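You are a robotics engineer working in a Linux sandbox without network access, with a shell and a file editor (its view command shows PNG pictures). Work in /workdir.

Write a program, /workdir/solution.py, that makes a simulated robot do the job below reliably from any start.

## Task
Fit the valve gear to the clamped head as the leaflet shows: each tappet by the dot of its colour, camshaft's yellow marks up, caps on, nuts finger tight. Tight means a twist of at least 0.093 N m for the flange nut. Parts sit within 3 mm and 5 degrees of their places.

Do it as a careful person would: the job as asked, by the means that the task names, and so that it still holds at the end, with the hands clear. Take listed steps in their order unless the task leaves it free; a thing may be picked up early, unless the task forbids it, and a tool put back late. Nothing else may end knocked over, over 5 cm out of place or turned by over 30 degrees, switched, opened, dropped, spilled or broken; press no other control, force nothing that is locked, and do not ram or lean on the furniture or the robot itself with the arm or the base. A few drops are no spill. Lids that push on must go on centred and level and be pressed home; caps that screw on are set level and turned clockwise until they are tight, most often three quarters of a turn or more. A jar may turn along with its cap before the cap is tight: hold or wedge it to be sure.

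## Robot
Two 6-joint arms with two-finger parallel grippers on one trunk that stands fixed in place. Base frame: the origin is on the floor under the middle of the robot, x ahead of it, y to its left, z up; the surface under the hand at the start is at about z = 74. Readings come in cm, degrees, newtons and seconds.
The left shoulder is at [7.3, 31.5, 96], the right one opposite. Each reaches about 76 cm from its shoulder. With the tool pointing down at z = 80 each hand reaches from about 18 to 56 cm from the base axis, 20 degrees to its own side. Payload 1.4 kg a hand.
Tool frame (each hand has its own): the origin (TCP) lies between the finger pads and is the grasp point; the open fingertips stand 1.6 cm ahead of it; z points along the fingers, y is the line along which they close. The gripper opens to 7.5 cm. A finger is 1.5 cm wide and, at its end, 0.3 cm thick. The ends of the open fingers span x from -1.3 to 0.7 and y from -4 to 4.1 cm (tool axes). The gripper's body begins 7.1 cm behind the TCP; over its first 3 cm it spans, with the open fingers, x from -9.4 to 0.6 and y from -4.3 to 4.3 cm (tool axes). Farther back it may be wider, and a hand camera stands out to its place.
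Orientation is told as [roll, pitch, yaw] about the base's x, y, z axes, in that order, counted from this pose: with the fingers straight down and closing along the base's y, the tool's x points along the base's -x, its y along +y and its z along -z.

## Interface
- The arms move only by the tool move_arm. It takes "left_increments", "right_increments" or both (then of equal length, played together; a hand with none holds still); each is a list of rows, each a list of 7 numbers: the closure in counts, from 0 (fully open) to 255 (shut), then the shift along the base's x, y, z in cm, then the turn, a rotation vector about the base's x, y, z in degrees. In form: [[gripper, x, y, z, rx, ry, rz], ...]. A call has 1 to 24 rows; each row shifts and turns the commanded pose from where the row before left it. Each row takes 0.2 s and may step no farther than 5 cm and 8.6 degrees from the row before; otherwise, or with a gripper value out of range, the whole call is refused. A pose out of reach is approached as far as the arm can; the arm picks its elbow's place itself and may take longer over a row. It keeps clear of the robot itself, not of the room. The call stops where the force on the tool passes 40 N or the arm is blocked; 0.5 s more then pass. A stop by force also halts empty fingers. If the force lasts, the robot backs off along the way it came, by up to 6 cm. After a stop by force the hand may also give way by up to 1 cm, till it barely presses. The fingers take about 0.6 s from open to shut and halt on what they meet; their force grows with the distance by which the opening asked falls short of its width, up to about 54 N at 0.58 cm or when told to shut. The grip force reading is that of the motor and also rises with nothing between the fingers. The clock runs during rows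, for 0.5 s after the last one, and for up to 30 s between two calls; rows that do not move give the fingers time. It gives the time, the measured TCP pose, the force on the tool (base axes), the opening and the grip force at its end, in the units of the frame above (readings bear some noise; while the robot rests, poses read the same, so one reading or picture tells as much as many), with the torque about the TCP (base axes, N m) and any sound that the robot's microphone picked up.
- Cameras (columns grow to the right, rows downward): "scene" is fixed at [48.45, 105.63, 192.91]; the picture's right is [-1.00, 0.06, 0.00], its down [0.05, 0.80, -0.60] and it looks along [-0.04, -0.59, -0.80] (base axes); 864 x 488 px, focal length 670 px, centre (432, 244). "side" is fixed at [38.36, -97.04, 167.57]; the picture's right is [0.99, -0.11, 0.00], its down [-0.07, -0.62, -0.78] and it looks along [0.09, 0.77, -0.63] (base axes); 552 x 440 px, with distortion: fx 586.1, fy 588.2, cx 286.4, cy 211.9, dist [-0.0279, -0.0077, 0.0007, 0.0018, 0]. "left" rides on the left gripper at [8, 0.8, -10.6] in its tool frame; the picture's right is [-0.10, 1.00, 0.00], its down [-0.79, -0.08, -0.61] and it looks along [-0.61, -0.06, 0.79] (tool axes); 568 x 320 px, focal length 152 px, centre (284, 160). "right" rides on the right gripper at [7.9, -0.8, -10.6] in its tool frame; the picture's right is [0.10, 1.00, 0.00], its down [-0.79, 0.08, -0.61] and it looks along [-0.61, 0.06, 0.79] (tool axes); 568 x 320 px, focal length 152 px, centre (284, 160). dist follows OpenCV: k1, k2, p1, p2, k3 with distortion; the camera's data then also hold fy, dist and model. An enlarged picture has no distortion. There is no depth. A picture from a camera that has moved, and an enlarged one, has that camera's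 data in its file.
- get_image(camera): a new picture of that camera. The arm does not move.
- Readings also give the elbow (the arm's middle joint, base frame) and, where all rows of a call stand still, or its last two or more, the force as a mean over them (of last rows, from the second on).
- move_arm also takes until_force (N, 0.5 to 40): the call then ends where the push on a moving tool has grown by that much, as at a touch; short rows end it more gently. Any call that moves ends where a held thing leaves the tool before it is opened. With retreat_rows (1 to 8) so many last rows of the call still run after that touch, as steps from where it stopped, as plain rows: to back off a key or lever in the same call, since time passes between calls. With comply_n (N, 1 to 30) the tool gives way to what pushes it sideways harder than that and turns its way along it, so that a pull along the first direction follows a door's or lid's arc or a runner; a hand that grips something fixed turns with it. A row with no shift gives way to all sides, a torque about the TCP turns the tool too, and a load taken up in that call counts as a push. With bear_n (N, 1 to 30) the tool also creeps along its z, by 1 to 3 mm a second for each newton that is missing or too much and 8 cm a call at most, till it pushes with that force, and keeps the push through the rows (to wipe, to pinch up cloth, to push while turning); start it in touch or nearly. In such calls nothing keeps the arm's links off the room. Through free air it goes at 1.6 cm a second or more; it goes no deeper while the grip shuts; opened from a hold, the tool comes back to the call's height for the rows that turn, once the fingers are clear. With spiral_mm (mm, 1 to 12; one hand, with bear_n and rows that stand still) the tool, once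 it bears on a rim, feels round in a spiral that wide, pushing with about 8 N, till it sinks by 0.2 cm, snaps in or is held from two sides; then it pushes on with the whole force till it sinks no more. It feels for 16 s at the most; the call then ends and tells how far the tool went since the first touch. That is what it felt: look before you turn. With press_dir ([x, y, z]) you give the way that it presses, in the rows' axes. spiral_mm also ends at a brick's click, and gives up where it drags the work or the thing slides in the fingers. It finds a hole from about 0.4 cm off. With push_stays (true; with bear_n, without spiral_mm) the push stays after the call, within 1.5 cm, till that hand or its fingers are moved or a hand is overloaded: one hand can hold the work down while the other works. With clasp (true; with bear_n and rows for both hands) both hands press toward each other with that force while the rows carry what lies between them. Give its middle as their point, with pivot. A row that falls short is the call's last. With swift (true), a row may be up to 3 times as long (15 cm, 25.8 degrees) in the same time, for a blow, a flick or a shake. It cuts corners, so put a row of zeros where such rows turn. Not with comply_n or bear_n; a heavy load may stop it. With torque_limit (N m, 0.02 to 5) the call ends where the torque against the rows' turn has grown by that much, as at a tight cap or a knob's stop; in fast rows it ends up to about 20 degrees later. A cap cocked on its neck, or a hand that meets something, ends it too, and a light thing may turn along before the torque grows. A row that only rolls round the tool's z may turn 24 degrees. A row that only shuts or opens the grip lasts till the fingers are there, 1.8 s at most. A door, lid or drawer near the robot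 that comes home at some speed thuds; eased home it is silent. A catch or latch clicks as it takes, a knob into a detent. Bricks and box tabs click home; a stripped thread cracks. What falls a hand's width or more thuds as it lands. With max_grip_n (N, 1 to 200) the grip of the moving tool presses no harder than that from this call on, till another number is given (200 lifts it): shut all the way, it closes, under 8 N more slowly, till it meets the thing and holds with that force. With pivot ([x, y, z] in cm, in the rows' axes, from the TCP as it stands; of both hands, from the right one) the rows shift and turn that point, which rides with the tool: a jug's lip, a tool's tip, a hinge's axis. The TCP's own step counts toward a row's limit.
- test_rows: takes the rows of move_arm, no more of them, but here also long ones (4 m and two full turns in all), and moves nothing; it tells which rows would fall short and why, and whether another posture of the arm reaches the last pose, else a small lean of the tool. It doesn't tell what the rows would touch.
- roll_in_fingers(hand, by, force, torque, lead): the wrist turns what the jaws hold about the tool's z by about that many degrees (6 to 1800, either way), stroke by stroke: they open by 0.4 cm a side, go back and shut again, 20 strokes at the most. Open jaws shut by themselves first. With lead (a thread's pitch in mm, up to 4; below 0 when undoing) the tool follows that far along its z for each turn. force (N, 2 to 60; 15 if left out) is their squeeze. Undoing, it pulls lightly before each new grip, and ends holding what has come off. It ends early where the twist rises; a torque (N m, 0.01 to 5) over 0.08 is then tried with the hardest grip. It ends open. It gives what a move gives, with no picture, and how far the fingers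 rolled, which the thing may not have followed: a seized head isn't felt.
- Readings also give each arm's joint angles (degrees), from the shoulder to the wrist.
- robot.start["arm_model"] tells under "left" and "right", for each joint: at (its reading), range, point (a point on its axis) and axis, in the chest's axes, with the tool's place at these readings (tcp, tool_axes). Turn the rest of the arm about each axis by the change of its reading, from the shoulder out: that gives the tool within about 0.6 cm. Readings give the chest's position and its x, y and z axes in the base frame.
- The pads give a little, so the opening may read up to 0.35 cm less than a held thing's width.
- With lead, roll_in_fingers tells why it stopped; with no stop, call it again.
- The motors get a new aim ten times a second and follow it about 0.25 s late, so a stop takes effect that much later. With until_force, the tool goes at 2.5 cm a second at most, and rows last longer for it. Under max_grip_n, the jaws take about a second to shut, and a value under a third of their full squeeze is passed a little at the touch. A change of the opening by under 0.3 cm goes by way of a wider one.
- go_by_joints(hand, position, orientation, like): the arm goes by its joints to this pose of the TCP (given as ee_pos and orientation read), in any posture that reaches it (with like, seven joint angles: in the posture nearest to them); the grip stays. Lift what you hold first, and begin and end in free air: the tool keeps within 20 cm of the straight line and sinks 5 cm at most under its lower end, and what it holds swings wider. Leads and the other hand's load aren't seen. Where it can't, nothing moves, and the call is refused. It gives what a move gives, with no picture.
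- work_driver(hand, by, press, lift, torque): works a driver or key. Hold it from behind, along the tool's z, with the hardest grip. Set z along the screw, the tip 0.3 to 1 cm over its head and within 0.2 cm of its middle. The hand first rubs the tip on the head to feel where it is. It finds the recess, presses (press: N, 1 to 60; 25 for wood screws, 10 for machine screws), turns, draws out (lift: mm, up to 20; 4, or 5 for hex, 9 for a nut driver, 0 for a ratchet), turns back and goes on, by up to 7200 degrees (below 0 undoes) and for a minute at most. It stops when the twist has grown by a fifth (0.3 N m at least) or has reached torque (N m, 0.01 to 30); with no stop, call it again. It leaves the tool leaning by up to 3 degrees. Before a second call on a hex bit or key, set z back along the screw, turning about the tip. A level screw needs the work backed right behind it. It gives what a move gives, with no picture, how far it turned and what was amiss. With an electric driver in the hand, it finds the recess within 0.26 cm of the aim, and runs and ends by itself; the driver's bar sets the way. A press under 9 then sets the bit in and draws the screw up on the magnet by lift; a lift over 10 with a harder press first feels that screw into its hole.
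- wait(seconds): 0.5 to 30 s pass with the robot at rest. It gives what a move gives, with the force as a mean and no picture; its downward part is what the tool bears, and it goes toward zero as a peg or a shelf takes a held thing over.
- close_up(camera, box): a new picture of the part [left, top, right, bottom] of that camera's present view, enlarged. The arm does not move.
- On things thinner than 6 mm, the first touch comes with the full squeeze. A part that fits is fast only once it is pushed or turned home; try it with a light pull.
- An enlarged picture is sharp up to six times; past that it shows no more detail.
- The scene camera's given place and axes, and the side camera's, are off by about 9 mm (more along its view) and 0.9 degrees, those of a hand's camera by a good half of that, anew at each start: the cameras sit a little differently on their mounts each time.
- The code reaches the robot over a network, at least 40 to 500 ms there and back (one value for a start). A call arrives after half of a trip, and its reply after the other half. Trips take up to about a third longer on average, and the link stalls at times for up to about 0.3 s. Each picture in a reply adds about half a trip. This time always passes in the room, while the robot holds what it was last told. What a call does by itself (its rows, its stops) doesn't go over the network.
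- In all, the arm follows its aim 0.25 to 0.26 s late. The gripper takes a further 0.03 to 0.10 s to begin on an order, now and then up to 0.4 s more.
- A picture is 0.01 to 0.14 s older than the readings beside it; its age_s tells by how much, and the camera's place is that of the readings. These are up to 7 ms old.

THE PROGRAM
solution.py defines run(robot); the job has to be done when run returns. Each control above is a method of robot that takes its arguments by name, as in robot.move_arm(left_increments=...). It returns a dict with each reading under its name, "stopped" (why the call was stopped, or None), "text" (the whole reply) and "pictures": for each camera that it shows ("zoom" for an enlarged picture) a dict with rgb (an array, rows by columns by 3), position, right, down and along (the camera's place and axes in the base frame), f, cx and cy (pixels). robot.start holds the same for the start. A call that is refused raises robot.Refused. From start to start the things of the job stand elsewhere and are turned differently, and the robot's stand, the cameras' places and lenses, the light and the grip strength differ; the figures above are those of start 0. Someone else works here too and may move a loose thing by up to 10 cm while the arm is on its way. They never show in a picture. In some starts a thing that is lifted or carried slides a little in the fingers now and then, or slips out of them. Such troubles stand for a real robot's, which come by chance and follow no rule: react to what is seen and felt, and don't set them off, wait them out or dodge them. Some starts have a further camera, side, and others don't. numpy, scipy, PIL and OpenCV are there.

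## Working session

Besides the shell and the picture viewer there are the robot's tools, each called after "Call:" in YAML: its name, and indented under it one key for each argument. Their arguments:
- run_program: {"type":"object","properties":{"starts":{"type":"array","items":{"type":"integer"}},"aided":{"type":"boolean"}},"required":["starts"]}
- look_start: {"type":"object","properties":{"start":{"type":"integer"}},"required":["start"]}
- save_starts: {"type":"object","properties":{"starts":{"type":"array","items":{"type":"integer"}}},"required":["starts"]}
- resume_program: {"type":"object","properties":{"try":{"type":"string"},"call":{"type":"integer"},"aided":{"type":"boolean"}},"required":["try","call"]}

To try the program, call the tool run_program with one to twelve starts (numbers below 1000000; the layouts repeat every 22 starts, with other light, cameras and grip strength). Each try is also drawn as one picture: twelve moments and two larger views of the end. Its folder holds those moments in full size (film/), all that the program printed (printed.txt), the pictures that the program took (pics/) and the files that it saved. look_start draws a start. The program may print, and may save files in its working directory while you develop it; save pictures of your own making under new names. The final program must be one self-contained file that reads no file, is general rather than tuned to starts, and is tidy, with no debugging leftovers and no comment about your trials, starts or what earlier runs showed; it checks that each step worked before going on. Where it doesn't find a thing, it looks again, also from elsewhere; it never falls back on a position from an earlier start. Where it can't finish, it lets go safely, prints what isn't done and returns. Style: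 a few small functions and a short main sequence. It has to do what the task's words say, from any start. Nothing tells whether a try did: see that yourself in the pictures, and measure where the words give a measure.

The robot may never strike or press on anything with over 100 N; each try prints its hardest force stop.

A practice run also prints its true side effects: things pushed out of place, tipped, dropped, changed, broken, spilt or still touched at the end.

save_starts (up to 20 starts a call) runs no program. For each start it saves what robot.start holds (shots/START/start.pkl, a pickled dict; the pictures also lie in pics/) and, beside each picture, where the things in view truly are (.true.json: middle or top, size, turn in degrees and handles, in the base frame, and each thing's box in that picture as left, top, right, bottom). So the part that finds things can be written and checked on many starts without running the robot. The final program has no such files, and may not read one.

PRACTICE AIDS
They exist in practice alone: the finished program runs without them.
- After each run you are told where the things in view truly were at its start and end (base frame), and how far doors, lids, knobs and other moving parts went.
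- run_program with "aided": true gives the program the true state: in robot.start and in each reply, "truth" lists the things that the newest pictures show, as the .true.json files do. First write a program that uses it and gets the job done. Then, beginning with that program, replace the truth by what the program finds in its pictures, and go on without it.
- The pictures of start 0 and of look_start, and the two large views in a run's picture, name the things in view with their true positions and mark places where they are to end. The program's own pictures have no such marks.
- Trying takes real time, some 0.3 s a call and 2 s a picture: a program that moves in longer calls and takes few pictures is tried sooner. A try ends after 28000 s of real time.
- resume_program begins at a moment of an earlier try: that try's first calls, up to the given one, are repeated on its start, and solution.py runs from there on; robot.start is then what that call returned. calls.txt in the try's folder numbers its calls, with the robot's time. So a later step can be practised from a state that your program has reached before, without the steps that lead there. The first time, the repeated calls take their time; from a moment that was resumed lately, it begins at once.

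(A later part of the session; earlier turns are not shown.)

Call:
run_program:
  starts: [66,69,70,71,72,73,76,78,81,84,86,87]

```text
start 66: the program ran to its end; ended at 3274 s after 1889 calls; force stops 0; side effects: none; picture: runs/036_start66/film.png
truly, at the start (base frame, cm): camshaft middle [36.5, 14.3, 77.9], turned -90.0 degrees; silver tappet middle [42.5, 37.2, 75.3], turned -37.0 degrees; black tappet middle [37.6, 45.9, 75.3], turned 142.0 degrees; black tappet middle [57.1, 41.0, 75.3], turned -111.0 degrees; silver tappet middle [39.4, 60.6, 75.3], turned 156.0 degrees; silver tappet middle [60.7, 47.3, 75.3], turned -120.0 degrees; black tappet middle [52.9, 50.7, 75.3], turned -57.0 degrees; black tappet middle [63.4, 56.7, 75.3], turned -175.0 degrees; silver tappet middle [66.3, 33.5, 75.3], turned 94.0 degrees; camshaft cap middle [58.1, -14.3, 75.0], turned -135.0 degrees; camshaft cap middle [56.6, -26.6, 75.0], turned -51.0 degrees; camshaft cap middle [67.2, -26.9, 75.0], turned 100.0 degrees; flange nut middle [31.6, -6.9, 74.7], turned -83.0 degrees; flange nut middle [50.6, -14.8, 74.7], turned -23.0 degrees; flange nut middle [39.9, -12.5, 74.7], turned 158.0 degrees; flange nut middle [41.8, -19.6, 74.7], turned 83.0 degrees
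truly, at the end (base frame, cm): camshaft middle [53.5, 14.4, 85.0], turned -90.0 degrees; silver tappet middle [53.5, 17.6, 81.7], turned -38.0 degrees; black tappet middle [53.5, 8.3, 81.7], turned 13.0 degrees; black tappet middle [53.5, 21.7, 81.7], turned -131.0 degrees; silver tappet middle [53.5, -1.0, 81.7], turned 24.0 degrees; silver tappet middle [53.5, 12.4, 81.7], turned 131.0 degrees; black tappet middle [53.5, 3.1, 81.7], turned -107.0 degrees; black tappet middle [53.5, 26.9, 81.7], turned 135.0 degrees; silver tappet middle [53.5, 31.0, 81.7], turned 124.0 degrees; camshaft cap middle [53.5, 34.6, 86.0], turned -90.0 degrees; camshaft cap middle [53.5, 15.0, 86.0], turned 90.0 degrees; camshaft cap middle [53.5, -4.5, 86.0], turned 90.0 degrees; flange nut middle [50.8, 15.0, 87.6], turned 36.0 degrees; flange nut middle [50.8, -4.5, 87.6], turned 52.0 degrees; flange nut middle [56.2, 15.0, 87.6], turned -116.0 degrees; flange nut middle [56.2, -4.5, 87.6], turned 23.0 degrees
223 black tappet at x = 0, y = 11.9: it stood differently from how it had seemed
637 cap at x = 0, y = -19.5: the arm was stopped on its way
1696 nut at x = -2.7, y = 19.5: the fingers didn't close on it properly
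1700 nut at x = -2.7, y = 19.5: it stood differently from how it had seemed
1706 nut at x = -2.7, y = 19.5: it wasn't where it had been seen
1889 The valve gear is fitted.

start 69: the program ran to its end; ended at 3004 s after 1693 calls; force stops 0; side effects: none; picture: runs/036_start69/film.png
truly, at the start (base frame, cm): camshaft middle [26.5, -25.7, 77.9], turned -90.0 degrees; silver tappet middle [20.2, -10.4, 75.3], turned 142.0 degrees; black tappet middle [28.6, 8.3, 75.3], turned -95.0 degrees; black tappet middle [43.4, 0.8, 75.3], turned -85.0 degrees; silver tappet middle [22.2, 9.9, 75.3], turned 74.0 degrees; silver tappet middle [46.9, 9.3, 75.3], turned -174.0 degrees; black tappet middle [35.4, -0.5, 75.3], turned -87.0 degrees; black tappet middle [51.4, 4.3, 75.3], turned 81.0 degrees; silver tappet middle [53.8, -8.7, 75.3], turned 177.0 degrees; camshaft cap middle [62.5, -45.1, 75.0], turned -109.0 degrees; camshaft cap middle [53.5, -57.0, 75.0], turned -102.0 degrees; camshaft cap middle [47.2, -72.8, 75.0], turned 152.0 degrees; flange nut middle [41.8, -50.6, 74.7], turned -66.0 degrees; flange nut middle [34.8, -51.4, 74.7], turned -89.0 degrees; flange nut middle [38.6, -62.1, 74.7], turned -129.0 degrees; flange nut middle [32.9, -59.8, 74.7], turned 156.0 degrees
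truly, at the end (base frame, cm): camshaft middle [43.5, -25.8, 85.0], turned -90.0 degrees; silver tappet middle [43.5, -9.0, 81.7], turned 67.0 degrees; black tappet middle [43.5, -36.9, 81.7], turned -175.0 degrees; black tappet middle [43.5, -18.3, 81.7], turned -115.0 degrees; silver tappet middle [43.5, -41.0, 81.7], turned 174.0 degrees; silver tappet middle [43.5, -27.6, 81.7], turned -73.0 degrees; black tappet middle [43.5, -31.7, 81.7], turned 33.0 degrees; black tappet middle [43.5, -13.1, 81.7], turned 110.0 degrees; silver tappet middle [43.5, -22.4, 81.7], turned -103.0 degrees; camshaft cap middle [43.5, -44.5, 86.0], turned -91.0 degrees; camshaft cap middle [43.5, -24.9, 86.0], turned -90.0 degrees; camshaft cap middle [43.5, -5.5, 86.0], turned 90.0 degrees; flange nut middle [40.8, -5.5, 87.6], turned -67.0 degrees; flange nut middle [46.2, -44.5, 87.6], turned 23.0 degrees; flange nut middle [46.2, -5.5, 87.6], turned -6.0 degrees; flange nut middle [46.2, -25.0, 87.6], turned -117.0 degrees
491 silver tappet at x = 0, y = 16: it slipped
1693 The valve gear is fitted.

start 70: the program ran to its end; ended at 4173 s after 2135 calls; force stops 0; side effects: none; picture: runs/036_start70/film.png
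truly, at the start (base frame, cm): camshaft middle [28.3, 9.1, 76.0], turned -96.0 degrees; silver tappet middle [33.1, 36.5, 75.3], turned -20.0 degrees; black tappet middle [43.4, 50.7, 75.3], turned 46.0 degrees; black tappet middle [52.2, 35.0, 75.3], turned -90.0 degrees; silver tappet middle [50.4, 48.7, 75.3], turned -114.0 degrees; silver tappet middle [52.2, 41.4, 75.3], turned -90.0 degrees; black tappet middle [45.6, 38.2, 75.3], turned 117.0 degrees; black tappet middle [57.6, 42.7, 75.3], turned -67.0 degrees; silver tappet middle [63.2, 35.4, 75.3], turned 170.0 degrees; camshaft cap middle [63.6, -24.3, 75.0], turned 133.0 degrees; camshaft cap middle [57.0, -30.0, 75.0], turned -94.0 degrees; camshaft cap middle [53.6, -42.1, 75.0], turned -179.0 degrees; flange nut middle [43.2, -14.2, 74.7], turned -110.0 degrees; flange nut middle [50.5, -19.5, 74.7], turned 97.0 degrees; flange nut middle [39.7, -28.5, 74.7], turned 165.0 degrees; flange nut middle [47.0, -30.0, 74.7], turned -63.0 degrees
truly, at the end (base frame, cm): camshaft middle [53.5, 4.3, 85.0], turned -90.0 degrees; silver tappet middle [53.5, 2.4, 81.7], turned 19.0 degrees; black tappet middle [53.5, -6.9, 81.7], turned 51.0 degrees; black tappet middle [53.5, 11.7, 81.7], turned -120.0 degrees; silver tappet middle [53.5, 7.6, 81.7], turned 56.0 degrees; silver tappet middle [53.5, 21.0, 81.7], turned 41.0 degrees; black tappet middle [53.5, -1.7, 81.7], turned 137.0 degrees; black tappet middle [53.5, 16.9, 81.7], turned -99.0 degrees; silver tappet middle [53.5, -11.0, 81.7], turned 121.0 degrees; camshaft cap middle [53.5, 24.5, 86.0], turned -91.0 degrees; camshaft cap middle [53.5, 5.0, 86.0], turned -90.0 degrees; camshaft cap middle [53.5, -14.5, 86.0], turned -90.0 degrees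; flange nut middle [56.2, 5.0, 87.6], turned -159.0 degrees; flange nut middle [50.8, 24.5, 87.6], turned 141.0 degrees; flange nut middle [50.8, -14.5, 87.6], turned -145.0 degrees; flange nut middle [50.8, 5.0, 87.6], turned 30.0 degrees
106 black tappet at x = 0, y = -11.9: the arm was stopped on its way
124 black tappet at x = 0, y = -11.9: it slipped
608 camshaft at x = 0, y = 0: the arm was stopped on its way
1885 nut at x = -2.7, y = 19.5: the fingers didn't close on it properly
1902 nut at x = -2.7, y = 19.5: the fingers didn't close on it properly
1919 nut at x = -2.7, y = 19.5: the fingers didn't close on it properly
1936 nut at x = -2.7, y = 19.5: the fingers didn't close on it properly
2135 The valve gear is fitted.

start 71: the program ran to its end; ended at 3197 s after 1699 calls; force stops 0; side effects: none; picture: runs/036_start71/film.png
truly, at the start (base frame, cm): camshaft middle [26.5, 4.3, 77.9], turned -90.0 degrees; silver tappet middle [24.1, 32.1, 75.3], turned 28.0 degrees; black tappet middle [30.9, 46.8, 75.3], turned 34.0 degrees; black tappet middle [44.7, 38.2, 75.3], turned 73.0 degrees; silver tappet middle [32.2, 40.4, 75.3], turned -80.0 degrees; silver tappet middle [54.1, 48.8, 75.3], turned -156.0 degrees; black tappet middle [30.5, 31.4, 75.3], turned -98.0 degrees; black tappet middle [67.9, 33.2, 75.3], turned 131.0 degrees; silver tappet middle [53.3, 34.3, 75.3], turned 73.0 degrees; camshaft cap middle [49.5, -25.1, 75.0], turned -74.0 degrees; camshaft cap middle [47.7, -36.4, 75.0], turned -76.0 degrees; camshaft cap middle [59.8, -40.0, 75.0], turned 120.0 degrees; flange nut middle [21.6, -20.3, 74.7], turned -173.0 degrees; flange nut middle [37.5, -26.8, 74.7], turned -116.0 degrees; flange nut middle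 [32.9, -17.5, 74.7], turned -8.0 degrees; flange nut middle [33.3, -30.4, 74.7], turned -164.0 degrees
truly, at the end (base frame, cm): camshaft middle [43.5, 4.4, 85.0], turned -90.0 degrees; silver tappet middle [43.5, 21.0, 81.7], turned -113.0 degrees; black tappet middle [43.5, -1.7, 81.7], turned -116.0 degrees; black tappet middle [43.5, -6.9, 81.7], turned 63.0 degrees; silver tappet middle [43.5, 7.6, 81.7], turned 9.0 degrees; silver tappet middle [43.5, 2.4, 81.7], turned 94.0 degrees; black tappet middle [43.5, 11.7, 81.7], turned -60.0 degrees; black tappet middle [43.5, 16.9, 81.7], turned 61.0 degrees; silver tappet middle [43.5, -11.0, 81.7], turned 3.0 degrees; camshaft cap middle [43.5, 5.0, 86.0], turned -90.0 degrees; camshaft cap middle [43.5, -14.5, 86.0], turned -91.0 degrees; camshaft cap middle [43.5, 24.5, 86.0], turned -90.0 degrees; flange nut middle [40.8, 24.5, 87.6], turned -141.0 degrees; flange nut middle [40.8, 5.0, 87.6], turned -1.0 degrees; flange nut middle [46.2, 24.5, 87.6], turned 100.0 degrees; flange nut middle [40.8, -14.5, 87.6], turned -98.0 degrees
612 cap at x = 0, y = 19.5: the arm was stopped on its way
1699 The valve gear is fitted.

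start 72: the program ran to its end; ended at 3410 s after 1948 calls; force stops 1, the hardest at 40 N; side effects: none; picture: runs/036_start72/film.png
truly, at the start (base frame, cm): camshaft middle [36.5, -0.7, 77.9], turned -90.0 degrees; silver tappet middle [39.5, 25.9, 75.3], turned 163.0 degrees; black tappet middle [39.2, 42.0, 75.3], turned 112.0 degrees; black tappet middle [60.0, 26.4, 75.3], turned 111.0 degrees; silver tappet middle [55.3, 35.7, 75.3], turned 41.0 degrees; silver tappet middle [49.6, 45.0, 75.3], turned 152.0 degrees; black tappet middle [48.9, 33.9, 75.3], turned 24.0 degrees; black tappet middle [61.2, 46.0, 75.3], turned 143.0 degrees; silver tappet middle [66.1, 37.0, 75.3], turned 25.0 degrees; camshaft cap middle [63.6, -26.1, 75.0], turned -24.0 degrees; camshaft cap middle [66.0, -36.2, 75.0], turned 113.0 degrees; camshaft cap middle [55.7, -41.8, 75.0], turned 110.0 degrees; flange nut middle [31.5, -16.3, 74.7], turned -84.0 degrees; flange nut middle [37.9, -28.7, 74.7], turned -96.0 degrees; flange nut middle [41.0, -36.5, 74.7], turned -22.0 degrees; flange nut middle [58.7, -34.4, 74.7], turned 11.0 degrees
truly, at the end (base frame, cm): camshaft middle [53.5, -0.6, 85.0], turned -90.0 degrees; silver tappet middle [53.5, -16.0, 81.7], turned 76.0 degrees; black tappet middle [53.5, 6.7, 81.7], turned -8.0 degrees; black tappet middle [53.5, 11.9, 81.7], turned -119.0 degrees; silver tappet middle [53.5, 2.6, 81.7], turned -81.0 degrees; silver tappet middle [53.5, -2.6, 81.7], turned -147.0 degrees; black tappet middle [53.5, -6.7, 81.7], turned 24.0 degrees; black tappet middle [53.5, -11.9, 81.7], turned 92.0 degrees; silver tappet middle [53.5, 16.0, 81.7], turned 55.0 degrees; camshaft cap middle [53.5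, 19.5, 86.0], turned 90.0 degrees; camshaft cap middle [53.5, -19.5, 86.0], turned 90.0 degrees; camshaft cap middle [53.5, 0.1, 86.0], turned 90.0 degrees; flange nut middle [56.2, 0.0, 87.6], turned -43.0 degrees; flange nut middle [56.2, 19.5, 87.6], turned -51.0 degrees; flange nut middle [50.8, -19.5, 87.6], turned -32.0 degrees; flange nut middle [56.2, -19.5, 87.6], turned 28.0 degrees
423 silver tappet at x = 0, y = -2.6: something was in the hand's way
494 silver tappet at x = 0, y = 2.6: it wasn't where it had been seen
1948 The valve gear is fitted.

start 73: the program ran to its end; ended at 3599 s after 1925 calls; force stops 0; side effects: none; picture: runs/036_start73/film.png
truly, at the start (base frame, cm): camshaft middle [36.5, 4.3, 77.9], turned -90.0 degrees; silver tappet middle [32.2, 37.4, 75.3], turned -98.0 degrees; black tappet middle [40.8, 31.1, 75.3], turned -87.0 degrees; black tappet middle [65.4, 16.8, 75.3], turned 53.0 degrees; silver tappet middle [34.1, 44.7, 75.3], turned -89.0 degrees; silver tappet middle [53.1, 49.7, 75.3], turned -121.0 degrees; black tappet middle [41.4, 40.0, 75.3], turned -121.0 degrees; black tappet middle [71.7, 39.5, 75.3], turned -157.0 degrees; silver tappet middle [64.2, 29.9, 75.3], turned -13.0 degrees; camshaft cap middle [61.1, -22.4, 75.0], turned -56.0 degrees; camshaft cap middle [66.7, -33.6, 75.0], turned -24.0 degrees; camshaft cap middle [56.3, -42.5, 75.0], turned 142.0 degrees; flange nut middle [41.9, -16.9, 74.7], turned 18.0 degrees; flange nut middle [37.9, -22.7, 74.7], turned -90.0 degrees; flange nut middle [45.4, -25.0, 74.7], turned -132.0 degrees; flange nut middle [54.7, -22.5, 74.7], turned -58.0 degrees
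truly, at the end (base frame, cm): camshaft middle [53.5, 4.3, 85.0], turned -90.0 degrees; silver tappet middle [53.5, 7.6, 81.7], turned -78.0 degrees; black tappet middle [53.5, -1.7, 81.7], turned 174.0 degrees; black tappet middle [53.5, 16.9, 81.7], turned 13.0 degrees; silver tappet middle [53.5, 2.4, 81.7], turned 111.0 degrees; silver tappet middle [53.5, -11.0, 81.7], turned 140.0 degrees; black tappet middle [53.5, -6.9, 81.7], turned -111.0 degrees; black tappet middle [53.5, 11.7, 81.7], turned 102.0 degrees; silver tappet middle [53.5, 21.0, 81.7], turned 48.0 degrees; camshaft cap middle [53.5, -14.5, 86.0], turned -90.0 degrees; camshaft cap middle [53.5, 24.5, 86.0], turned 90.0 degrees; camshaft cap middle [53.5, 5.0, 86.0], turned 90.0 degrees; flange nut middle [50.8, 5.0, 87.6], turned 51.0 degrees; flange nut middle [56.2, 5.0, 87.6], turned -97.0 degrees; flange nut middle [50.8, -14.5, 87.6], turned -79.0 degrees; flange nut middle [50.8, 24.5, 87.6], turned -99.0 degrees
173 black tappet at x = 0, y = 6.7: it stood differently from how it had seemed
608 cap at x = 0, y = 0: it slipped
1925 The valve gear is fitted.

start 76: the program ran to its end; ended at 4014 s after 2349 calls; force stops 0; side effects: none; picture: runs/036_start76/film.png
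truly, at the start (base frame, cm): camshaft middle [41.5, -0.7, 77.9], turned -90.0 degrees; silver tappet middle [35.9, 13.9, 75.3], turned 128.0 degrees; black tappet middle [38.7, 32.5, 75.3], turned 177.0 degrees; black tappet middle [55.8, 29.0, 75.3], turned -69.0 degrees; silver tappet middle [50.3, 44.7, 75.3], turned -166.0 degrees; silver tappet middle [43.7, 31.1, 75.3], turned -177.0 degrees; black tappet middle [39.2, 25.4, 75.3], turned -95.0 degrees; black tappet middle [70.6, 39.1, 75.3], turned -67.0 degrees; silver tappet middle [66.9, 23.7, 75.3], turned 139.0 degrees; camshaft cap middle [67.8, -28.1, 75.0], turned -21.0 degrees; camshaft cap middle [72.6, -45.2, 75.0], turned 19.0 degrees; camshaft cap middle [54.6, -52.5, 75.0], turned -84.0 degrees; flange nut middle [43.8, -29.1, 74.7], turned 88.0 degrees; flange nut middle [40.3, -29.7, 74.7], turned -170.0 degrees; flange nut middle [55.8, -26.9, 74.7], turned -34.0 degrees; flange nut middle [45.5, -38.4, 74.7], turned -62.0 degrees
truly, at the end (base frame, cm): camshaft middle [58.5, -0.6, 85.0], turned -90.0 degrees; silver tappet middle [58.5, -16.0, 81.7], turned 86.0 degrees; black tappet middle [58.5, -11.9, 81.7], turned 107.0 degrees; black tappet middle [58.5, -6.7, 81.7], turned -69.0 degrees; silver tappet middle [58.5, 2.6, 81.7], turned 144.0 degrees; silver tappet middle [58.5, -2.6, 81.7], turned 113.0 degrees; black tappet middle [58.5, 6.7, 81.7], turned -44.0 degrees; black tappet middle [58.5, 11.9, 81.7], turned -100.0 degrees; silver tappet middle [58.5, 16.0, 81.7], turned 159.0 degrees; camshaft cap middle [58.5, -19.5, 86.0], turned 90.0 degrees; camshaft cap middle [58.5, 19.5, 86.0], turned 90.0 degrees; camshaft cap middle [58.5, 0.0, 86.0], turned -90.0 degrees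; flange nut middle [55.8, -19.5, 87.6], turned 88.0 degrees; flange nut middle [61.2, 19.5, 87.6], turned 160.0 degrees; flange nut middle [55.8, 19.5, 87.6], turned 70.0 degrees; flange nut middle [61.2, -19.5, 87.6], turned -2.0 degrees
339 silver tappet at x = 0, y = -16: it slipped
819 cap at x = 0, y = 19.5: something was in the hand's way
1881 nut at x = 2.7, y = 19.5: it stood differently from how it had seemed
2349 The valve gear is fitted.

start 78: the program ran to its end; ended at 3331 s after 1857 calls; force stops 0; side effects: none; picture: runs/036_start78/film.png
truly, at the start (base frame, cm): camshaft middle [31.5, -0.7, 77.9], turned -90.0 degrees; silver tappet middle [40.9, 23.7, 75.3], turned 99.0 degrees; black tappet middle [27.2, 31.5, 75.3], turned 160.0 degrees; black tappet middle [45.9, 33.0, 75.3], turned 148.0 degrees; silver tappet middle [35.2, 37.5, 75.3], turned -135.0 degrees; silver tappet middle [48.2, 46.7, 75.3], turned -39.0 degrees; black tappet middle [33.6, 28.3, 75.3], turned -177.0 degrees; black tappet middle [52.7, 36.4, 75.3], turned 60.0 degrees; silver tappet middle [68.5, 32.6, 75.3], turned 33.0 degrees; camshaft cap middle [64.9, -23.0, 75.0], turned 138.0 degrees; camshaft cap middle [58.5, -36.5, 75.0], turned 124.0 degrees; camshaft cap middle [49.1, -39.2, 75.0], turned 1.0 degrees; flange nut middle [47.9, -25.6, 74.7], turned -115.0 degrees; flange nut middle [38.4, -24.2, 74.7], turned -78.0 degrees; flange nut middle [32.9, -38.0, 74.7], turned -95.0 degrees; flange nut middle [52.3, -25.6, 74.7], turned -17.0 degrees
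truly, at the end (base frame, cm): camshaft middle [48.5, -0.8, 85.0], turned -90.0 degrees; silver tappet middle [48.5, 2.6, 81.7], turned 69.0 degrees; black tappet middle [48.5, 11.9, 81.7], turned 30.0 degrees; black tappet middle [48.5, -6.7, 81.7], turned 158.0 degrees; silver tappet middle [48.5, -2.6, 81.7], turned -165.0 degrees; silver tappet middle [48.5, -16.0, 81.7], turned -59.0 degrees; black tappet middle [48.5, 6.7, 81.7], turned 73.0 degrees; black tappet middle [48.5, -11.9, 81.7], turned 41.0 degrees; silver tappet middle [48.5, 16.0, 81.7], turned 73.0 degrees; camshaft cap middle [48.5, 19.6, 86.0], turned -90.0 degrees; camshaft cap middle [48.5, 0.1, 86.0], turned 90.0 degrees; camshaft cap middle [48.5, -19.4, 86.0], turned 90.0 degrees; flange nut middle [45.8, 19.5, 87.6], turned 40.0 degrees; flange nut middle [45.8, -19.5, 87.6], turned 62.0 degrees; flange nut middle [51.2, -19.5, 87.6], turned 31.0 degrees; flange nut middle [51.2, 19.5, 87.6], turned 134.0 degrees
456 silver tappet at x = 0, y = -2.6: it wouldn't go in
1857 The valve gear is fitted.

start 81: the program ran to its end; ended at 3831 s after 1998 calls; force stops 0; side effects: none; picture: runs/036_start81/film.png
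truly, at the start (base frame, cm): camshaft middle [36.5, 4.3, 77.9], turned -90.0 degrees; silver tappet middle [42.4, 31.6, 75.3], turned 55.0 degrees; black tappet middle [32.1, 36.0, 75.3], turned 50.0 degrees; black tappet middle [63.6, 21.1, 75.3], turned -73.0 degrees; silver tappet middle [35.0, 41.7, 75.3], turned 79.0 degrees; silver tappet middle [53.9, 50.4, 75.3], turned 132.0 degrees; black tappet middle [55.9, 41.0, 75.3], turned -132.0 degrees; silver tappet middle [63.8, 29.5, 75.3], turned 73.0 degrees; camshaft cap middle [68.7, -21.2, 75.0], turned 140.0 degrees; camshaft cap middle [65.2, -34.6, 75.0], turned 30.0 degrees; camshaft cap middle [56.5, -36.9, 75.0], turned 121.0 degrees; flange nut middle [30.0, -14.6, 74.7], turned -58.0 degrees; flange nut middle [44.6, -17.1, 74.7], turned -110.0 degrees; flange nut middle [42.7, -21.8, 74.7], turned -50.0 degrees; flange nut middle [58.6, -29.9, 74.7], turned -40.0 degrees; flange nut middle [46.0, -39.8, 74.7], turned -163.0 degrees
truly, at the end (base frame, cm): camshaft middle [53.5, 4.3, 85.0], turned -90.0 degrees; silver tappet middle [53.5, 7.6, 81.7], turned 55.0 degrees; black tappet middle [53.5, 11.7, 81.7], turned -60.0 degrees; black tappet middle [53.5, 16.9, 81.7], turned -94.0 degrees; silver tappet middle [53.5, 2.4, 81.7], turned -61.0 degrees; silver tappet middle [53.5, -11.0, 81.7], turned 43.0 degrees; black tappet middle [53.5, -1.7, 81.7], turned -100.0 degrees; black tappet middle [53.5, -6.9, 81.7], turned 179.0 degrees; silver tappet middle [53.5, 21.0, 81.7], turned 13.0 degrees; camshaft cap middle [53.5, -14.5, 86.0], turned 90.0 degrees; camshaft cap middle [53.5, 24.5, 86.0], turned 90.0 degrees; camshaft cap middle [53.5, 5.0, 86.0], turned 90.0 degrees; flange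 nut middle [56.2, 5.0, 87.6], turned -35.0 degrees; flange nut middle [56.2, 24.5, 87.6], turned -166.0 degrees; flange nut middle [50.8, 5.0, 87.6], turned -7.0 degrees; flange nut middle [56.2, -14.5, 87.6], turned -16.0 degrees
649 cap at x = 0, y = 0: it slipped
1440 nut at x = -2.7, y = -19.5: the fingers didn't close on it properly
1627 nut at x = 2.7, y = 19.5: the arm was stopped on its way
1998 The valve gear is fitted.

start 84: the program ran to its end; ended at 519 s after 291 calls; force stops 1, the hardest at 40 N; side effects: none; picture: runs/036_start84/film.png
truly, at the start (base frame, cm): camshaft middle [31.5, -20.7, 77.9], turned -90.0 degrees; silver tappet middle [37.4, -2.1, 75.3], turned 124.0 degrees; black tappet middle [26.5, 10.7, 75.3], turned 84.0 degrees; black tappet middle [48.5, 5.6, 75.3], turned -10.0 degrees; silver tappet middle [32.4, 7.3, 75.3], turned -64.0 degrees; silver tappet middle [56.3, 17.7, 75.3], turned 61.0 degrees; black tappet middle [42.6, 10.7, 75.3], turned 31.0 degrees; black tappet middle [74.4, 6.7, 75.3], turned 109.0 degrees; silver tappet middle [57.5, 6.3, 75.3], turned 125.0 degrees; camshaft cap middle [60.4, -49.6, 75.0], turned -22.0 degrees; camshaft cap middle [49.1, -56.5, 75.0], turned -33.0 degrees; camshaft cap middle [49.8, -67.1, 75.0], turned -156.0 degrees; flange nut middle [47.5, -46.0, 74.7], turned 155.0 degrees; flange nut middle [40.2, -43.5, 74.7], turned -53.0 degrees; flange nut middle [42.6, -50.3, 74.7], turned -75.0 degrees; flange nut middle [37.6, -56.4, 74.7], turned 107.0 degrees
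truly, at the end (base frame, cm): camshaft middle [31.5, -20.7, 77.9], turned -90.0 degrees; silver tappet middle [37.4, -2.1, 75.3], turned 124.0 degrees; black tappet middle [48.5, -31.9, 81.7], turned -16.0 degrees; black tappet middle [48.5, -13.3, 81.7], turned -40.0 degrees; silver tappet middle [32.4, 7.3, 75.3], turned -64.0 degrees; silver tappet middle [56.0, 17.7, 75.3], turned 63.0 degrees; black tappet middle [48.5, -26.7, 81.7], turned -18.0 degrees; black tappet middle [76.3, 5.6, 75.3], turned 89.0 degrees; silver tappet middle [57.5, 6.3, 75.3], turned 125.0 degrees; camshaft cap middle [60.4, -49.6, 75.0], turned -22.0 degrees; camshaft cap middle [49.1, -56.5, 75.0], turned -33.0 degrees; camshaft cap middle [49.8, -67.1, 75.0], turned -156.0 degrees; flange nut middle [47.5, -46.0, 74.7], turned 155.0 degrees; flange nut middle [40.2, -43.5, 74.7], turned -53.0 degrees; flange nut middle [42.6, -50.3, 74.7], turned -75.0 degrees; flange nut middle [37.6, -56.4, 74.7], turned 107.0 degrees
248 black tappet at x = 0, y = 11.9: no hand could reach one
254 black tappet at x = 0, y = 11.9: it stood differently from how it had seemed
268 black tappet at x = 0, y = 11.9: something was in the hand's way
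286 black tappet at x = 0, y = 11.9: the fingers didn't close on it properly
291 black tappet at x = 0, y = 11.9: no hand could reach one
291 black tappet at x = 0, y = 11.9: no hand could reach one
291 black tappet at x = 0, y = 11.9: no hand could reach one
291 black tappet at x = 0, y = 11.9: no hand could reach one
291 black tappet at x = 0, y = 11.9: no hand could reach one
291 black tappet at x = 0, y = 11.9: no hand could reach one
291 black tappet at x = 0, y = 11.9: no hand could reach one
291 black tappet at x = 0, y = 11.9: no hand could reach one
291 black tappet at x = 0, y = 11.9: no hand could reach one
291 black tappet at x = 0, y = 11.9: no hand could reach one
291 black tappet at x = 0, y = 11.9: no hand could reach one
291 black tappet at x = 0, y = 11.9: no hand could reach one
291 black tappet at x = 0, y = 11.9: no hand could reach one
291 black tappet at x = 0, y = 11.9: no hand could reach one
291 black tappet at x = 0, y = 11.9: no hand could reach one
291 black tappet at x = 0, y = 11.9: no hand could reach one
291 Not done: black tappet at x = 0, y = 11.9; silver tappet at x = 0, y = -16; silver tappet at x = 0, y = -2.6; silver tappet at x = 0, y = 2.6; silver tappet at x = 0, y = 16; camshaft at x = 0, y = 0; cap at x = 0, y = 0; cap at x = 0, y = -19.5; cap at x = 0, y = 19.5; nut at x = 2.7, y = 0; nut at x = -2.7, y = 0; nut at x = 2.7, y = -19.5; nut at x = -2.7, y = -19.5; nut at x = 2.7, y = 19.5; nut at x = -2.7, y = 19.5

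start 86: the program ran to its end; ended at 3681 s after 1886 calls; force stops 0; side effects: none; picture: runs/036_start86/film.png
truly, at the start (base frame, cm): camshaft middle [26.5, 4.3, 77.9], turned -90.0 degrees; silver tappet middle [34.7, 29.8, 75.3], turned -30.0 degrees; black tappet middle [20.8, 41.9, 75.3], turned 143.0 degrees; black tappet middle [43.3, 43.0, 75.3], turned -123.0 degrees; silver tappet middle [30.1, 40.8, 75.3], turned 30.0 degrees; silver tappet middle [44.4, 51.6, 75.3], turned -26.0 degrees; black tappet middle [45.1, 30.1, 75.3], turned -91.0 degrees; black tappet middle [64.0, 40.4, 75.3], turned -19.0 degrees; silver tappet middle [54.6, 35.3, 75.3], turned -138.0 degrees; camshaft cap middle [48.9, -23.6, 75.0], turned -60.0 degrees; camshaft cap middle [45.8, -30.0, 75.0], turned -93.0 degrees; camshaft cap middle [43.7, -42.2, 75.0], turned 51.0 degrees; flange nut middle [30.9, -4.2, 74.7], turned 83.0 degrees; flange nut middle [33.1, -15.4, 74.7], turned -111.0 degrees; flange nut middle [20.5, -27.2, 74.7], turned -70.0 degrees; flange nut middle [41.0, -23.4, 74.7], turned 89.0 degrees
truly, at the end (base frame, cm): camshaft middle [43.5, 4.3, 85.0], turned -90.0 degrees; silver tappet middle [43.5, 21.0, 81.7], turned 130.0 degrees; black tappet middle [43.5, -1.7, 81.7], turned -37.0 degrees; black tappet middle [43.5, -6.9, 81.7], turned 171.0 degrees; silver tappet middle [43.5, 7.6, 81.7], turned 95.0 degrees; silver tappet middle [43.5, 2.4, 81.7], turned -147.0 degrees; black tappet middle [43.5, 11.7, 81.7], turned -120.0 degrees; black tappet middle [43.5, 16.9, 81.7], turned -8.0 degrees; silver tappet middle [43.5, -11.0, 81.7], turned 172.0 degrees; camshaft cap middle [43.5, 24.5, 86.0], turned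 90.0 degrees; camshaft cap middle [43.5, -14.5, 86.0], turned -91.0 degrees; camshaft cap middle [43.5, 4.9, 86.0], turned 90.0 degrees; flange nut middle [40.8, 24.5, 87.6], turned 165.0 degrees; flange nut middle [46.2, 24.5, 87.6], turned 146.0 degrees; flange nut middle [46.2, -14.5, 87.6], turned -24.0 degrees; flange nut middle [40.8, 5.0, 87.6], turned 72.0 degrees
92 black tappet at x = 0, y = -11.9: it wasn't where it had been seen
386 silver tappet at x = 0, y = 2.6: it slipped
1270 nut at x = -2.7, y = -19.5: it slipped
1886 The valve gear is fitted.

start 87: the program ran to its end; ended at 3331 s after 1859 calls; force stops 0; side effects: none; picture: runs/036_start87/film.png
truly, at the start (base frame, cm): camshaft middle [36.5, 14.3, 77.9], turned -90.0 degrees; silver tappet middle [31.9, 44.5, 75.3], turned 23.0 degrees; black tappet middle [36.1, 50.0, 75.3], turned 14.0 degrees; black tappet middle [45.4, 43.1, 75.3], turned -23.0 degrees; silver tappet middle [41.9, 53.7, 75.3], turned 117.0 degrees; silver tappet middle [50.3, 53.9, 75.3], turned -63.0 degrees; black tappet middle [41.9, 24.7, 75.3], turned -95.0 degrees; black tappet middle [63.8, 46.9, 75.3], turned 25.0 degrees; silver tappet middle [55.8, 43.8, 75.3], turned 57.0 degrees; camshaft cap middle [73.8, -8.8, 75.0], turned 124.0 degrees; camshaft cap middle [63.8, -11.2, 75.0], turned 180.0 degrees; camshaft cap middle [66.6, -20.5, 75.0], turned -40.0 degrees; flange nut middle [42.6, -3.7, 74.7], turned -180.0 degrees; flange nut middle [50.8, -11.9, 74.7], turned 63.0 degrees; flange nut middle [44.3, -20.4, 74.7], turned 71.0 degrees; flange nut middle [58.7, -19.6, 74.7], turned -65.0 degrees
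truly, at the end (base frame, cm): camshaft middle [53.5, 14.2, 85.0], turned -90.0 degrees; silver tappet middle [53.5, 17.6, 81.7], turned 13.0 degrees; black tappet middle [53.5, 8.3, 81.7], turned -105.0 degrees; black tappet middle [53.5, 3.1, 81.7], turned -113.0 degrees; silver tappet middle [53.5, 12.4, 81.7], turned -4.0 degrees; silver tappet middle [53.5, -1.0, 81.7], turned -142.0 degrees; black tappet middle [53.5, 21.7, 81.7], turned -105.0 degrees; black tappet middle [53.5, 26.9, 81.7], turned 4.0 degrees; silver tappet middle [53.5, 31.0, 81.7], turned 15.0 degrees; camshaft cap middle [53.5, 34.5, 86.0], turned -91.0 degrees; camshaft cap middle [53.5, -4.5, 86.0], turned 90.0 degrees; camshaft cap middle [53.5, 15.0, 86.0], turned 90.0 degrees; flange nut middle [56.2, 34.5, 87.6], turned -144.0 degrees; flange nut middle [50.8, 34.5, 87.6], turned -12.0 degrees; flange nut middle [50.8, -4.5, 87.6], turned 175.0 degrees; flange nut middle [56.2, -4.5, 87.6], turned -35.0 degrees
1859 The valve gear is fitted.
```

```bash
cd /workdir && cp -r src tmp/src_036 && grep -H '!!' runs/036_start*/log.txt | grep -v "went since" | cut -c6-230; grep -v identify runs/036_start84/log.txt | sed -n '/y = 11.9$/,$p' | head -32 | cut -c1-220
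```

```text
036_start66/log.txt:637 974s !! stopped in row 8 (right hand): the held thing left the tool; the commanded pose is now the measured one ['stopped in row 8 (right hand): the held thing left the tool; the commanded pose is now 
036_start69/log.txt:491 779s !! stopped in row 8 (right hand): the held thing left the tool; the commanded pose is now the measured one ['stopped in row 8 (right hand): the held thing left the tool; the commanded pose is now 
036_start70/log.txt:106 200s !! stopped in row 10 (left hand): the held thing left the tool; the commanded pose is now the measured one ['stopped in row 10 (left hand): the held thing left the tool; the commanded pose is now 
036_start70/log.txt:124 237s !! stopped in row 8 (left hand): the held thing left the tool; the commanded pose is now the measured one ['stopped in row 8 (left hand): the held thing left the tool; the commanded pose is now th
036_start70/log.txt:608 1105s !! stopped in row 12 (right hand): the held thing left the tool; the commanded pose is now the measured one ['stopped in row 12 (right hand): the held thing left the tool; the commanded pose is n
036_start71/log.txt:612 1002s !! stopped in row 24 (right hand): the arm was blocked; the commanded pose is now the measured one ['stopped in row 24 (right hand): the arm was blocked; the commanded pose is now the measured on
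036_start72/log.txt:613 961s !! None ['right hand out of reach, approached as far as the arm can: row 4 (row 4: the arm would meet the other arm; short by 0.5 cm and 0.0 degrees)']
036_start72/log.txt:616 964s !! None ['right hand out of reach, approached as far as the arm can: row 2 (row 2: the arm would meet the other arm; short by 0.4 cm and 0.0 degrees)']
036_start72/log.txt:1251 2054s !! stopped in row 1 (left hand): the force on the tool passed its limit at 40 N (the readings are from after the stop); the commanded pose is now the measured one ['stopped in row 1 (left hand):
036_start73/log.txt:608 1046s !! stopped in row 8 (right hand): the held thing left the tool; the commanded pose is now the measured one ['stopped in row 8 (right hand): the held thing left the tool; the commanded pose is now
036_start76/log.txt:339 520s !! stopped in row 8 (right hand): the held thing left the tool; the commanded pose is now the measured one ['stopped in row 8 (right hand): the held thing left the tool; the commanded pose is now 
036_start76/log.txt:819 1343s !! stopped in row 5 (right hand): the held thing left the tool; the commanded pose is now the measured one ['stopped in row 5 (right hand): the held thing left the tool; the commanded pose is now
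036_start81/log.txt:649 1132s !! stopped in row 8 (right hand): the held thing left the tool; the commanded pose is now the measured one ['stopped in row 8 (right hand): the held thing left the tool; the commanded pose is now
036_start81/log.txt:1627 3052s !! stopped in row 9 (right hand): the held thing left the tool; the commanded pose is now the measured one ['heard: thud', 'stopped in row 9 (right hand): the held thing left the tool; the comma
036_start84/log.txt:268 466s !! stopped in row 3 (left hand): the force on the tool passed its limit at 40 N (the readings are from after the stop); the commanded pose is now the measured one ['stopped in row 3 (left hand): t
036_start86/log.txt:386 694s !! stopped in row 8 (left hand): the held thing left the tool; the commanded pose is now the measured one ['stopped in row 8 (left hand): the held thing left the tool; the commanded pose is now th
036_start86/log.txt:1267 2423s !! None ['heard: thud']
248 376s SEAT black tappet at x = 0, y = 11.9
248 376s ## black tappet at x = 0, y = 11.9: no hand could reach one
249 395s  PICK left black tappet lie 0 [ 25.96  27.    -0.14   0.     0.   170.  ] loose lean 58 [-18.  89.  23.  12.  -1.  -4.]
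254 425s   measure True [-0.5   0.55  0.11  0.    0.   -0.  ] 0.74 lie 0 rival 0.74
254 425s   picked RAISED [4.51]
254 425s ## black tappet at x = 0, y = 11.9: it stood differently from how it had seemed
255 429s  PICK left black tappet lie 0 [ 26.36  26.38  -0.03   0.     0.   170.  ] loose lean 59 [-18.  90.  23.  11.  -7.  29.]
258 452s   measure True [ 0.05  0.09 -0.03  0.    0.   -0.  ] 0.70 lie 0 rival 0.70
260 455s   measure True [-0.13 -0.29  0.07  0.    0.   -0.  ] 0.69 lie 0 rival 0.00
268 466s !! stopped in row 3 (left hand): the force on the tool passed its limit at 40 N (the readings are from after the stop); the commanded pose is now the measured one ['stopped in row 3 (left hand): the force on the
268 466s   glide RAISED 8 [-0.02  0.07 -0.15] [ 4.5 -2.   0.2] [-18.09  90.26  22.52  10.99  -6.79  28.95]
268 466s   picked RAISED [4.51]
268 466s ## black tappet at x = 0, y = 11.9: something was in the hand's way
269 468s  PICK left black tappet lie 0 [ 26.47  26.57   0.01   0.     0.   170.  ] loose lean 59 [-19.  90.  23.  11.  -5.  28.]
272 489s   measure True [-0.1   0.16 -0.03  0.    0.    0.  ] 0.71 lie 0 rival 0.74
274 493s   measure True [-0.07 -0.37 -0.07  0.    0.   -0.  ] 0.71 lie 0 rival 0.00
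285 509s   glide  11 [-0.06 -0.09  0.01]
286 510s   picked RAISED [0.0]
286 510s ## black tappet at x = 0, y = 11.9: the fingers didn't close on it properly
291 518s survey cam(-17.0,0.1) nut(-8.3,-23.4) nut(-23.2,-28.6) nut(-1.0,-25.9) nut(-5.9,-30.2) nut(-10.9,-36.4) cap(0.6,-36.5) sil(-11.2,18.1) sil(9.0,26.4) nut(6.9,-40.4) cap(11.9,-29.6) sil(-16.1,27.5) cap(1.3,-47.1) 
291 518s ## black tappet at x = 0, y = 11.9: no hand could reach one
291 518s ## black tappet at x = 0, y = 11.9: no hand could reach one
291 518s ## black tappet at x = 0, y = 11.9: no hand could reach one
291 518s ## black tappet at x = 0, y = 11.9: no hand could reach one
291 518s ## black tappet at x = 0, y = 11.9: no hand could reach one
291 518s ## black tappet at x = 0, y = 11.9: no hand could reach one
291 518s ## black tappet at x = 0, y = 11.9: no hand could reach one
291 518s ## black tappet at x = 0, y = 11.9: no hand could reach one
291 518s ## black tappet at x = 0, y = 11.9: no hand could reach one
291 518s ## black tappet at x = 0, y = 11.9: no hand could reach one
291 518s ## black tappet at x = 0, y = 11.9: no hand could reach one
291 518s ## black tappet at x = 0, y = 11.9: no hand could reach one
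```

```bash
cd /workdir && for s in 66 70 71 81; do echo "== $s"; grep -v identify runs/036_start$s/log.txt | grep -B6 -A4 "## .*stopped on its way" | cut -c1-200; done
```

```text
== 66
622 952s   measure True [ 0.02 -0.03 -0.03  0.    0.   -0.06] 0.81 lie 0 rival 0.00
634 969s   glide  12 [ 0.02 -0.11 -0.12]
636 972s   picked  [1.72]
636 972s  FIT 0 [ 32.  43.  72.  42. -15.  33.]
637 974s !! stopped in row 8 (right hand): the held thing left the tool; the commanded pose is now the measured one ['stopped in row 8 (right hand): the held thing left the tool; the commanded pose is
637 974s   fitted RAISED
637 974s ## cap at x = 0, y = -19.5: the arm was stopped on its way
641 981s survey nut(-21.9,-21.8) nut(-13.6,-27.5) nut(-19.9,-29.7) nut(-2.9,-29.8) nut(-11.7,-34.6) cap(4.6,-29.3) nut(-17.9,-46.7) cap(11.0,-38.6) missing []
641 981s  PICK right cap lie 0 [ 11.02 -38.56   0.     0.     0.     3.96] firm lean 25 [ 6. 67. 52. 39. -1.  6.]
644 991s   measure True [ 0.21  0.09 -0.1   0.    0.   -0.01] 0.82 lie 0 rival 0.82
646 995s   measure True [0.01 0.01 0.   0.   0.   0.08] 0.80 lie 0 rival 0.00
== 70
100 188s   measure True [-0.03 -0.01  0.02  0.    0.   -0.  ] 0.72 lie 0 rival 0.00
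103 193s   glide  3 [-0.11  0.02  0.01]
105 197s   picked  [2.98]
105 197s  FIT 0 [-37.  58.  55.  33.  -2.  -0.]
106 200s !! stopped in row 10 (left hand): the held thing left the tool; the commanded pose is now the measured one ['stopped in row 10 (left hand): the held thing left the tool; the commanded pose is
106 200s   fitted RAISED
106 200s ## black tappet at x = 0, y = -11.9: the arm was stopped on its way
110 207s survey cam(-25.2,5.0) nut(-10.3,-19.2) nut(-3.0,-24.5) nut(-13.8,-33.5) nut(-6.5,-35.0) nut(-14.8,-38.8) nut(-6.5,-40.5) cap(3.5,-35.0) bla(-10.1,45.8) sil(-3.1,43.8) sil(-20.4,31.6) sil(-1.3
110 207s  PICK left black tappet lie 0 [-10.15  45.83  -0.1    0.     0.   170.  ] firm lean 35 [ 36.  35. 114.   7. -24.  37.]
113 217s   measure True [-0.68 -0.06  0.01  0.    0.   -0.  ] 0.74 lie 0 rival 0.75
115 221s   measure True [-0.02 -0.06  0.01  0.    0.    0.  ] 0.76 lie 0 rival 0.00
--
597 1085s   measure True [ 0.11 -0.23 -0.12 -0.31 -1.   -0.08] 0.81 lie 0 rival 0.00
605 1098s   glide  8 [ 0.05  0.08 -0.01]
607 1102s   picked  [2.33]
607 1102s  PUT [-17.     0.     3.95   0.   -15.     0.  ]
608 1105s !! stopped in row 12 (right hand): the held thing left the tool; the commanded pose is now the measured one ['stopped in row 12 (right hand): the held thing left the tool; the commanded pose
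608 1105s   put RAISED
608 1105s ## camshaft at x = 0, y = 0: the arm was stopped on its way
612 1114s survey nut(-10.3,-19.2) nut(-3.0,-24.5) nut(-13.8,-33.5) nut(-6.5,-35.0) nut(-14.8,-38.8) nut(-6.5,-40.5) cap(3.5,-35.0) cap(10.1,-29.3) cap(0.1,-47.1) cam(-17.0,0.7) missing []
612 1114s  PICK left camshaft lie 0 [-16.98   0.71   3.92  -0.16  11.04   0.07] firm lean 20 [-24.  18. 134.  10.  -9.  64.]
612 1114s  PICK right camshaft lie 0 [-16.98   0.71   3.92  -0.16  11.04   0.07] firm lean 17 [ 40.  24. 124.  12.  -1. -53.]
615 1124s   measure True [-0.02 -0.13 -0.12  0.04 -0.42 -0.3 ] 0.83 lie 0 rival 0.00
== 71
604 984s   measure True [ 0.51 -0.06 -0.09  0.    0.    0.27] 0.76 lie 0 rival 0.00
609 992s   glide  5 [0.06 0.03 0.07]
611 995s   picked  [1.72]
611 995s  PUT [-17. -18.   0.   0.   0.  90.]
612 1002s !! stopped in row 24 (right hand): the arm was blocked; the commanded pose is now the measured one ['stopped in row 24 (right hand): the arm was blocked; the commanded pose is now the measur
612 1002s   put RAISED
612 1002s ## cap at x = 0, y = 19.5: the arm was stopped on its way
612 1002s  PUT [-17. -18.   0.   0.   0.  90.]
617 1019s   glide  4 [-0.11 -0.05 -0.01]
619 1023s   let go at [-17.15 -18.06  -0.17  -0.06   0.14  90.01] 1.72 [-0.05, 0.01, -0.01]
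622 1028s   put 
== 81
1617 3031s   measure True [ 0.01 -0.04  0.03  0.    0.    0.35] 0.93 lie 0 rival 0.00
1623 3040s   glide  6 [-0.16 -0.03 -0.04]
1625 3044s   picked  [1.2]
1625 3044s  PUT [ -23.  -18.    0.   -0.   -0. -120.]
1627 3052s !! stopped in row 9 (right hand): the held thing left the tool; the commanded pose is now the measured one ['heard: thud', 'stopped in row 9 (right hand): the held thing left the tool; the 
1627 3052s   put RAISED
1627 3052s ## nut at x = 2.7, y = 19.5: the arm was stopped on its way
1631 3059s survey nut(-8.9,-22.0) nut1(-16.4,-14.0) missing []
1631 3059s  PICK right nut lie 0 [ -8.92 -22.04   0.02   0.     0.    12.57] firm lean 20 [  6.  38. 116.  16.  18. 114.]
1634 3068s   measure True [-0.3   0.07 -0.04  0.    0.   -2.5 ] 0.89 lie 0 rival 0.89
1636 3072s   measure True [ 0.01 -0.03 -0.01  0.    0.   -0.18] 0.92 lie 0 rival 0.00
```

```bash
cd /workdir; ls; wc -l src/*.py; ls runs | tail -30
```

```text
__pycache__
base0.py
cal1.py
cal2.py
cal3.py
dev.py
dims.py
ed.py
exp.py
exp_base.py
exp_cal.py
feas.py
fitarm.py
fitarm2.py
fitfinger.py
geo.py
harness.py
kin.py
lag.py
layouts.py
mk.py
mont.py
pics
plan_test.py
pt.sh
runs
shots
show.py
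solution.py
src
start0
t1.py
t10.py
t2.py
t3.py
t4.py
t5.py
t6.py
t7.py
t8.py
t9.py
tmp
trace_job.py
truth.py
viz.py
x1.py
x2.py
x3.py
x4.py
  267 src/a_geo.py
   49 src/b_kin.py
  198 src/c_shapes.py
  210 src/d_arm.py
  242 src/e_find.py
  135 src/f_plan.py
  391 src/g_bench.py
  367 src/h_job.py
 1859 total
033_start4
033_start7
033_start9
034_start45
034_start46
034_start48
034_start49
034_start51
034_start52
034_start54
034_start58
034_start59
034_start60
034_start62
034_start63
035_start45
035_start49
035_start62
036_start66
036_start69
036_start70
036_start71
036_start72
036_start73
036_start76
036_start78
036_start81
036_start84
036_start86
036_start87
```

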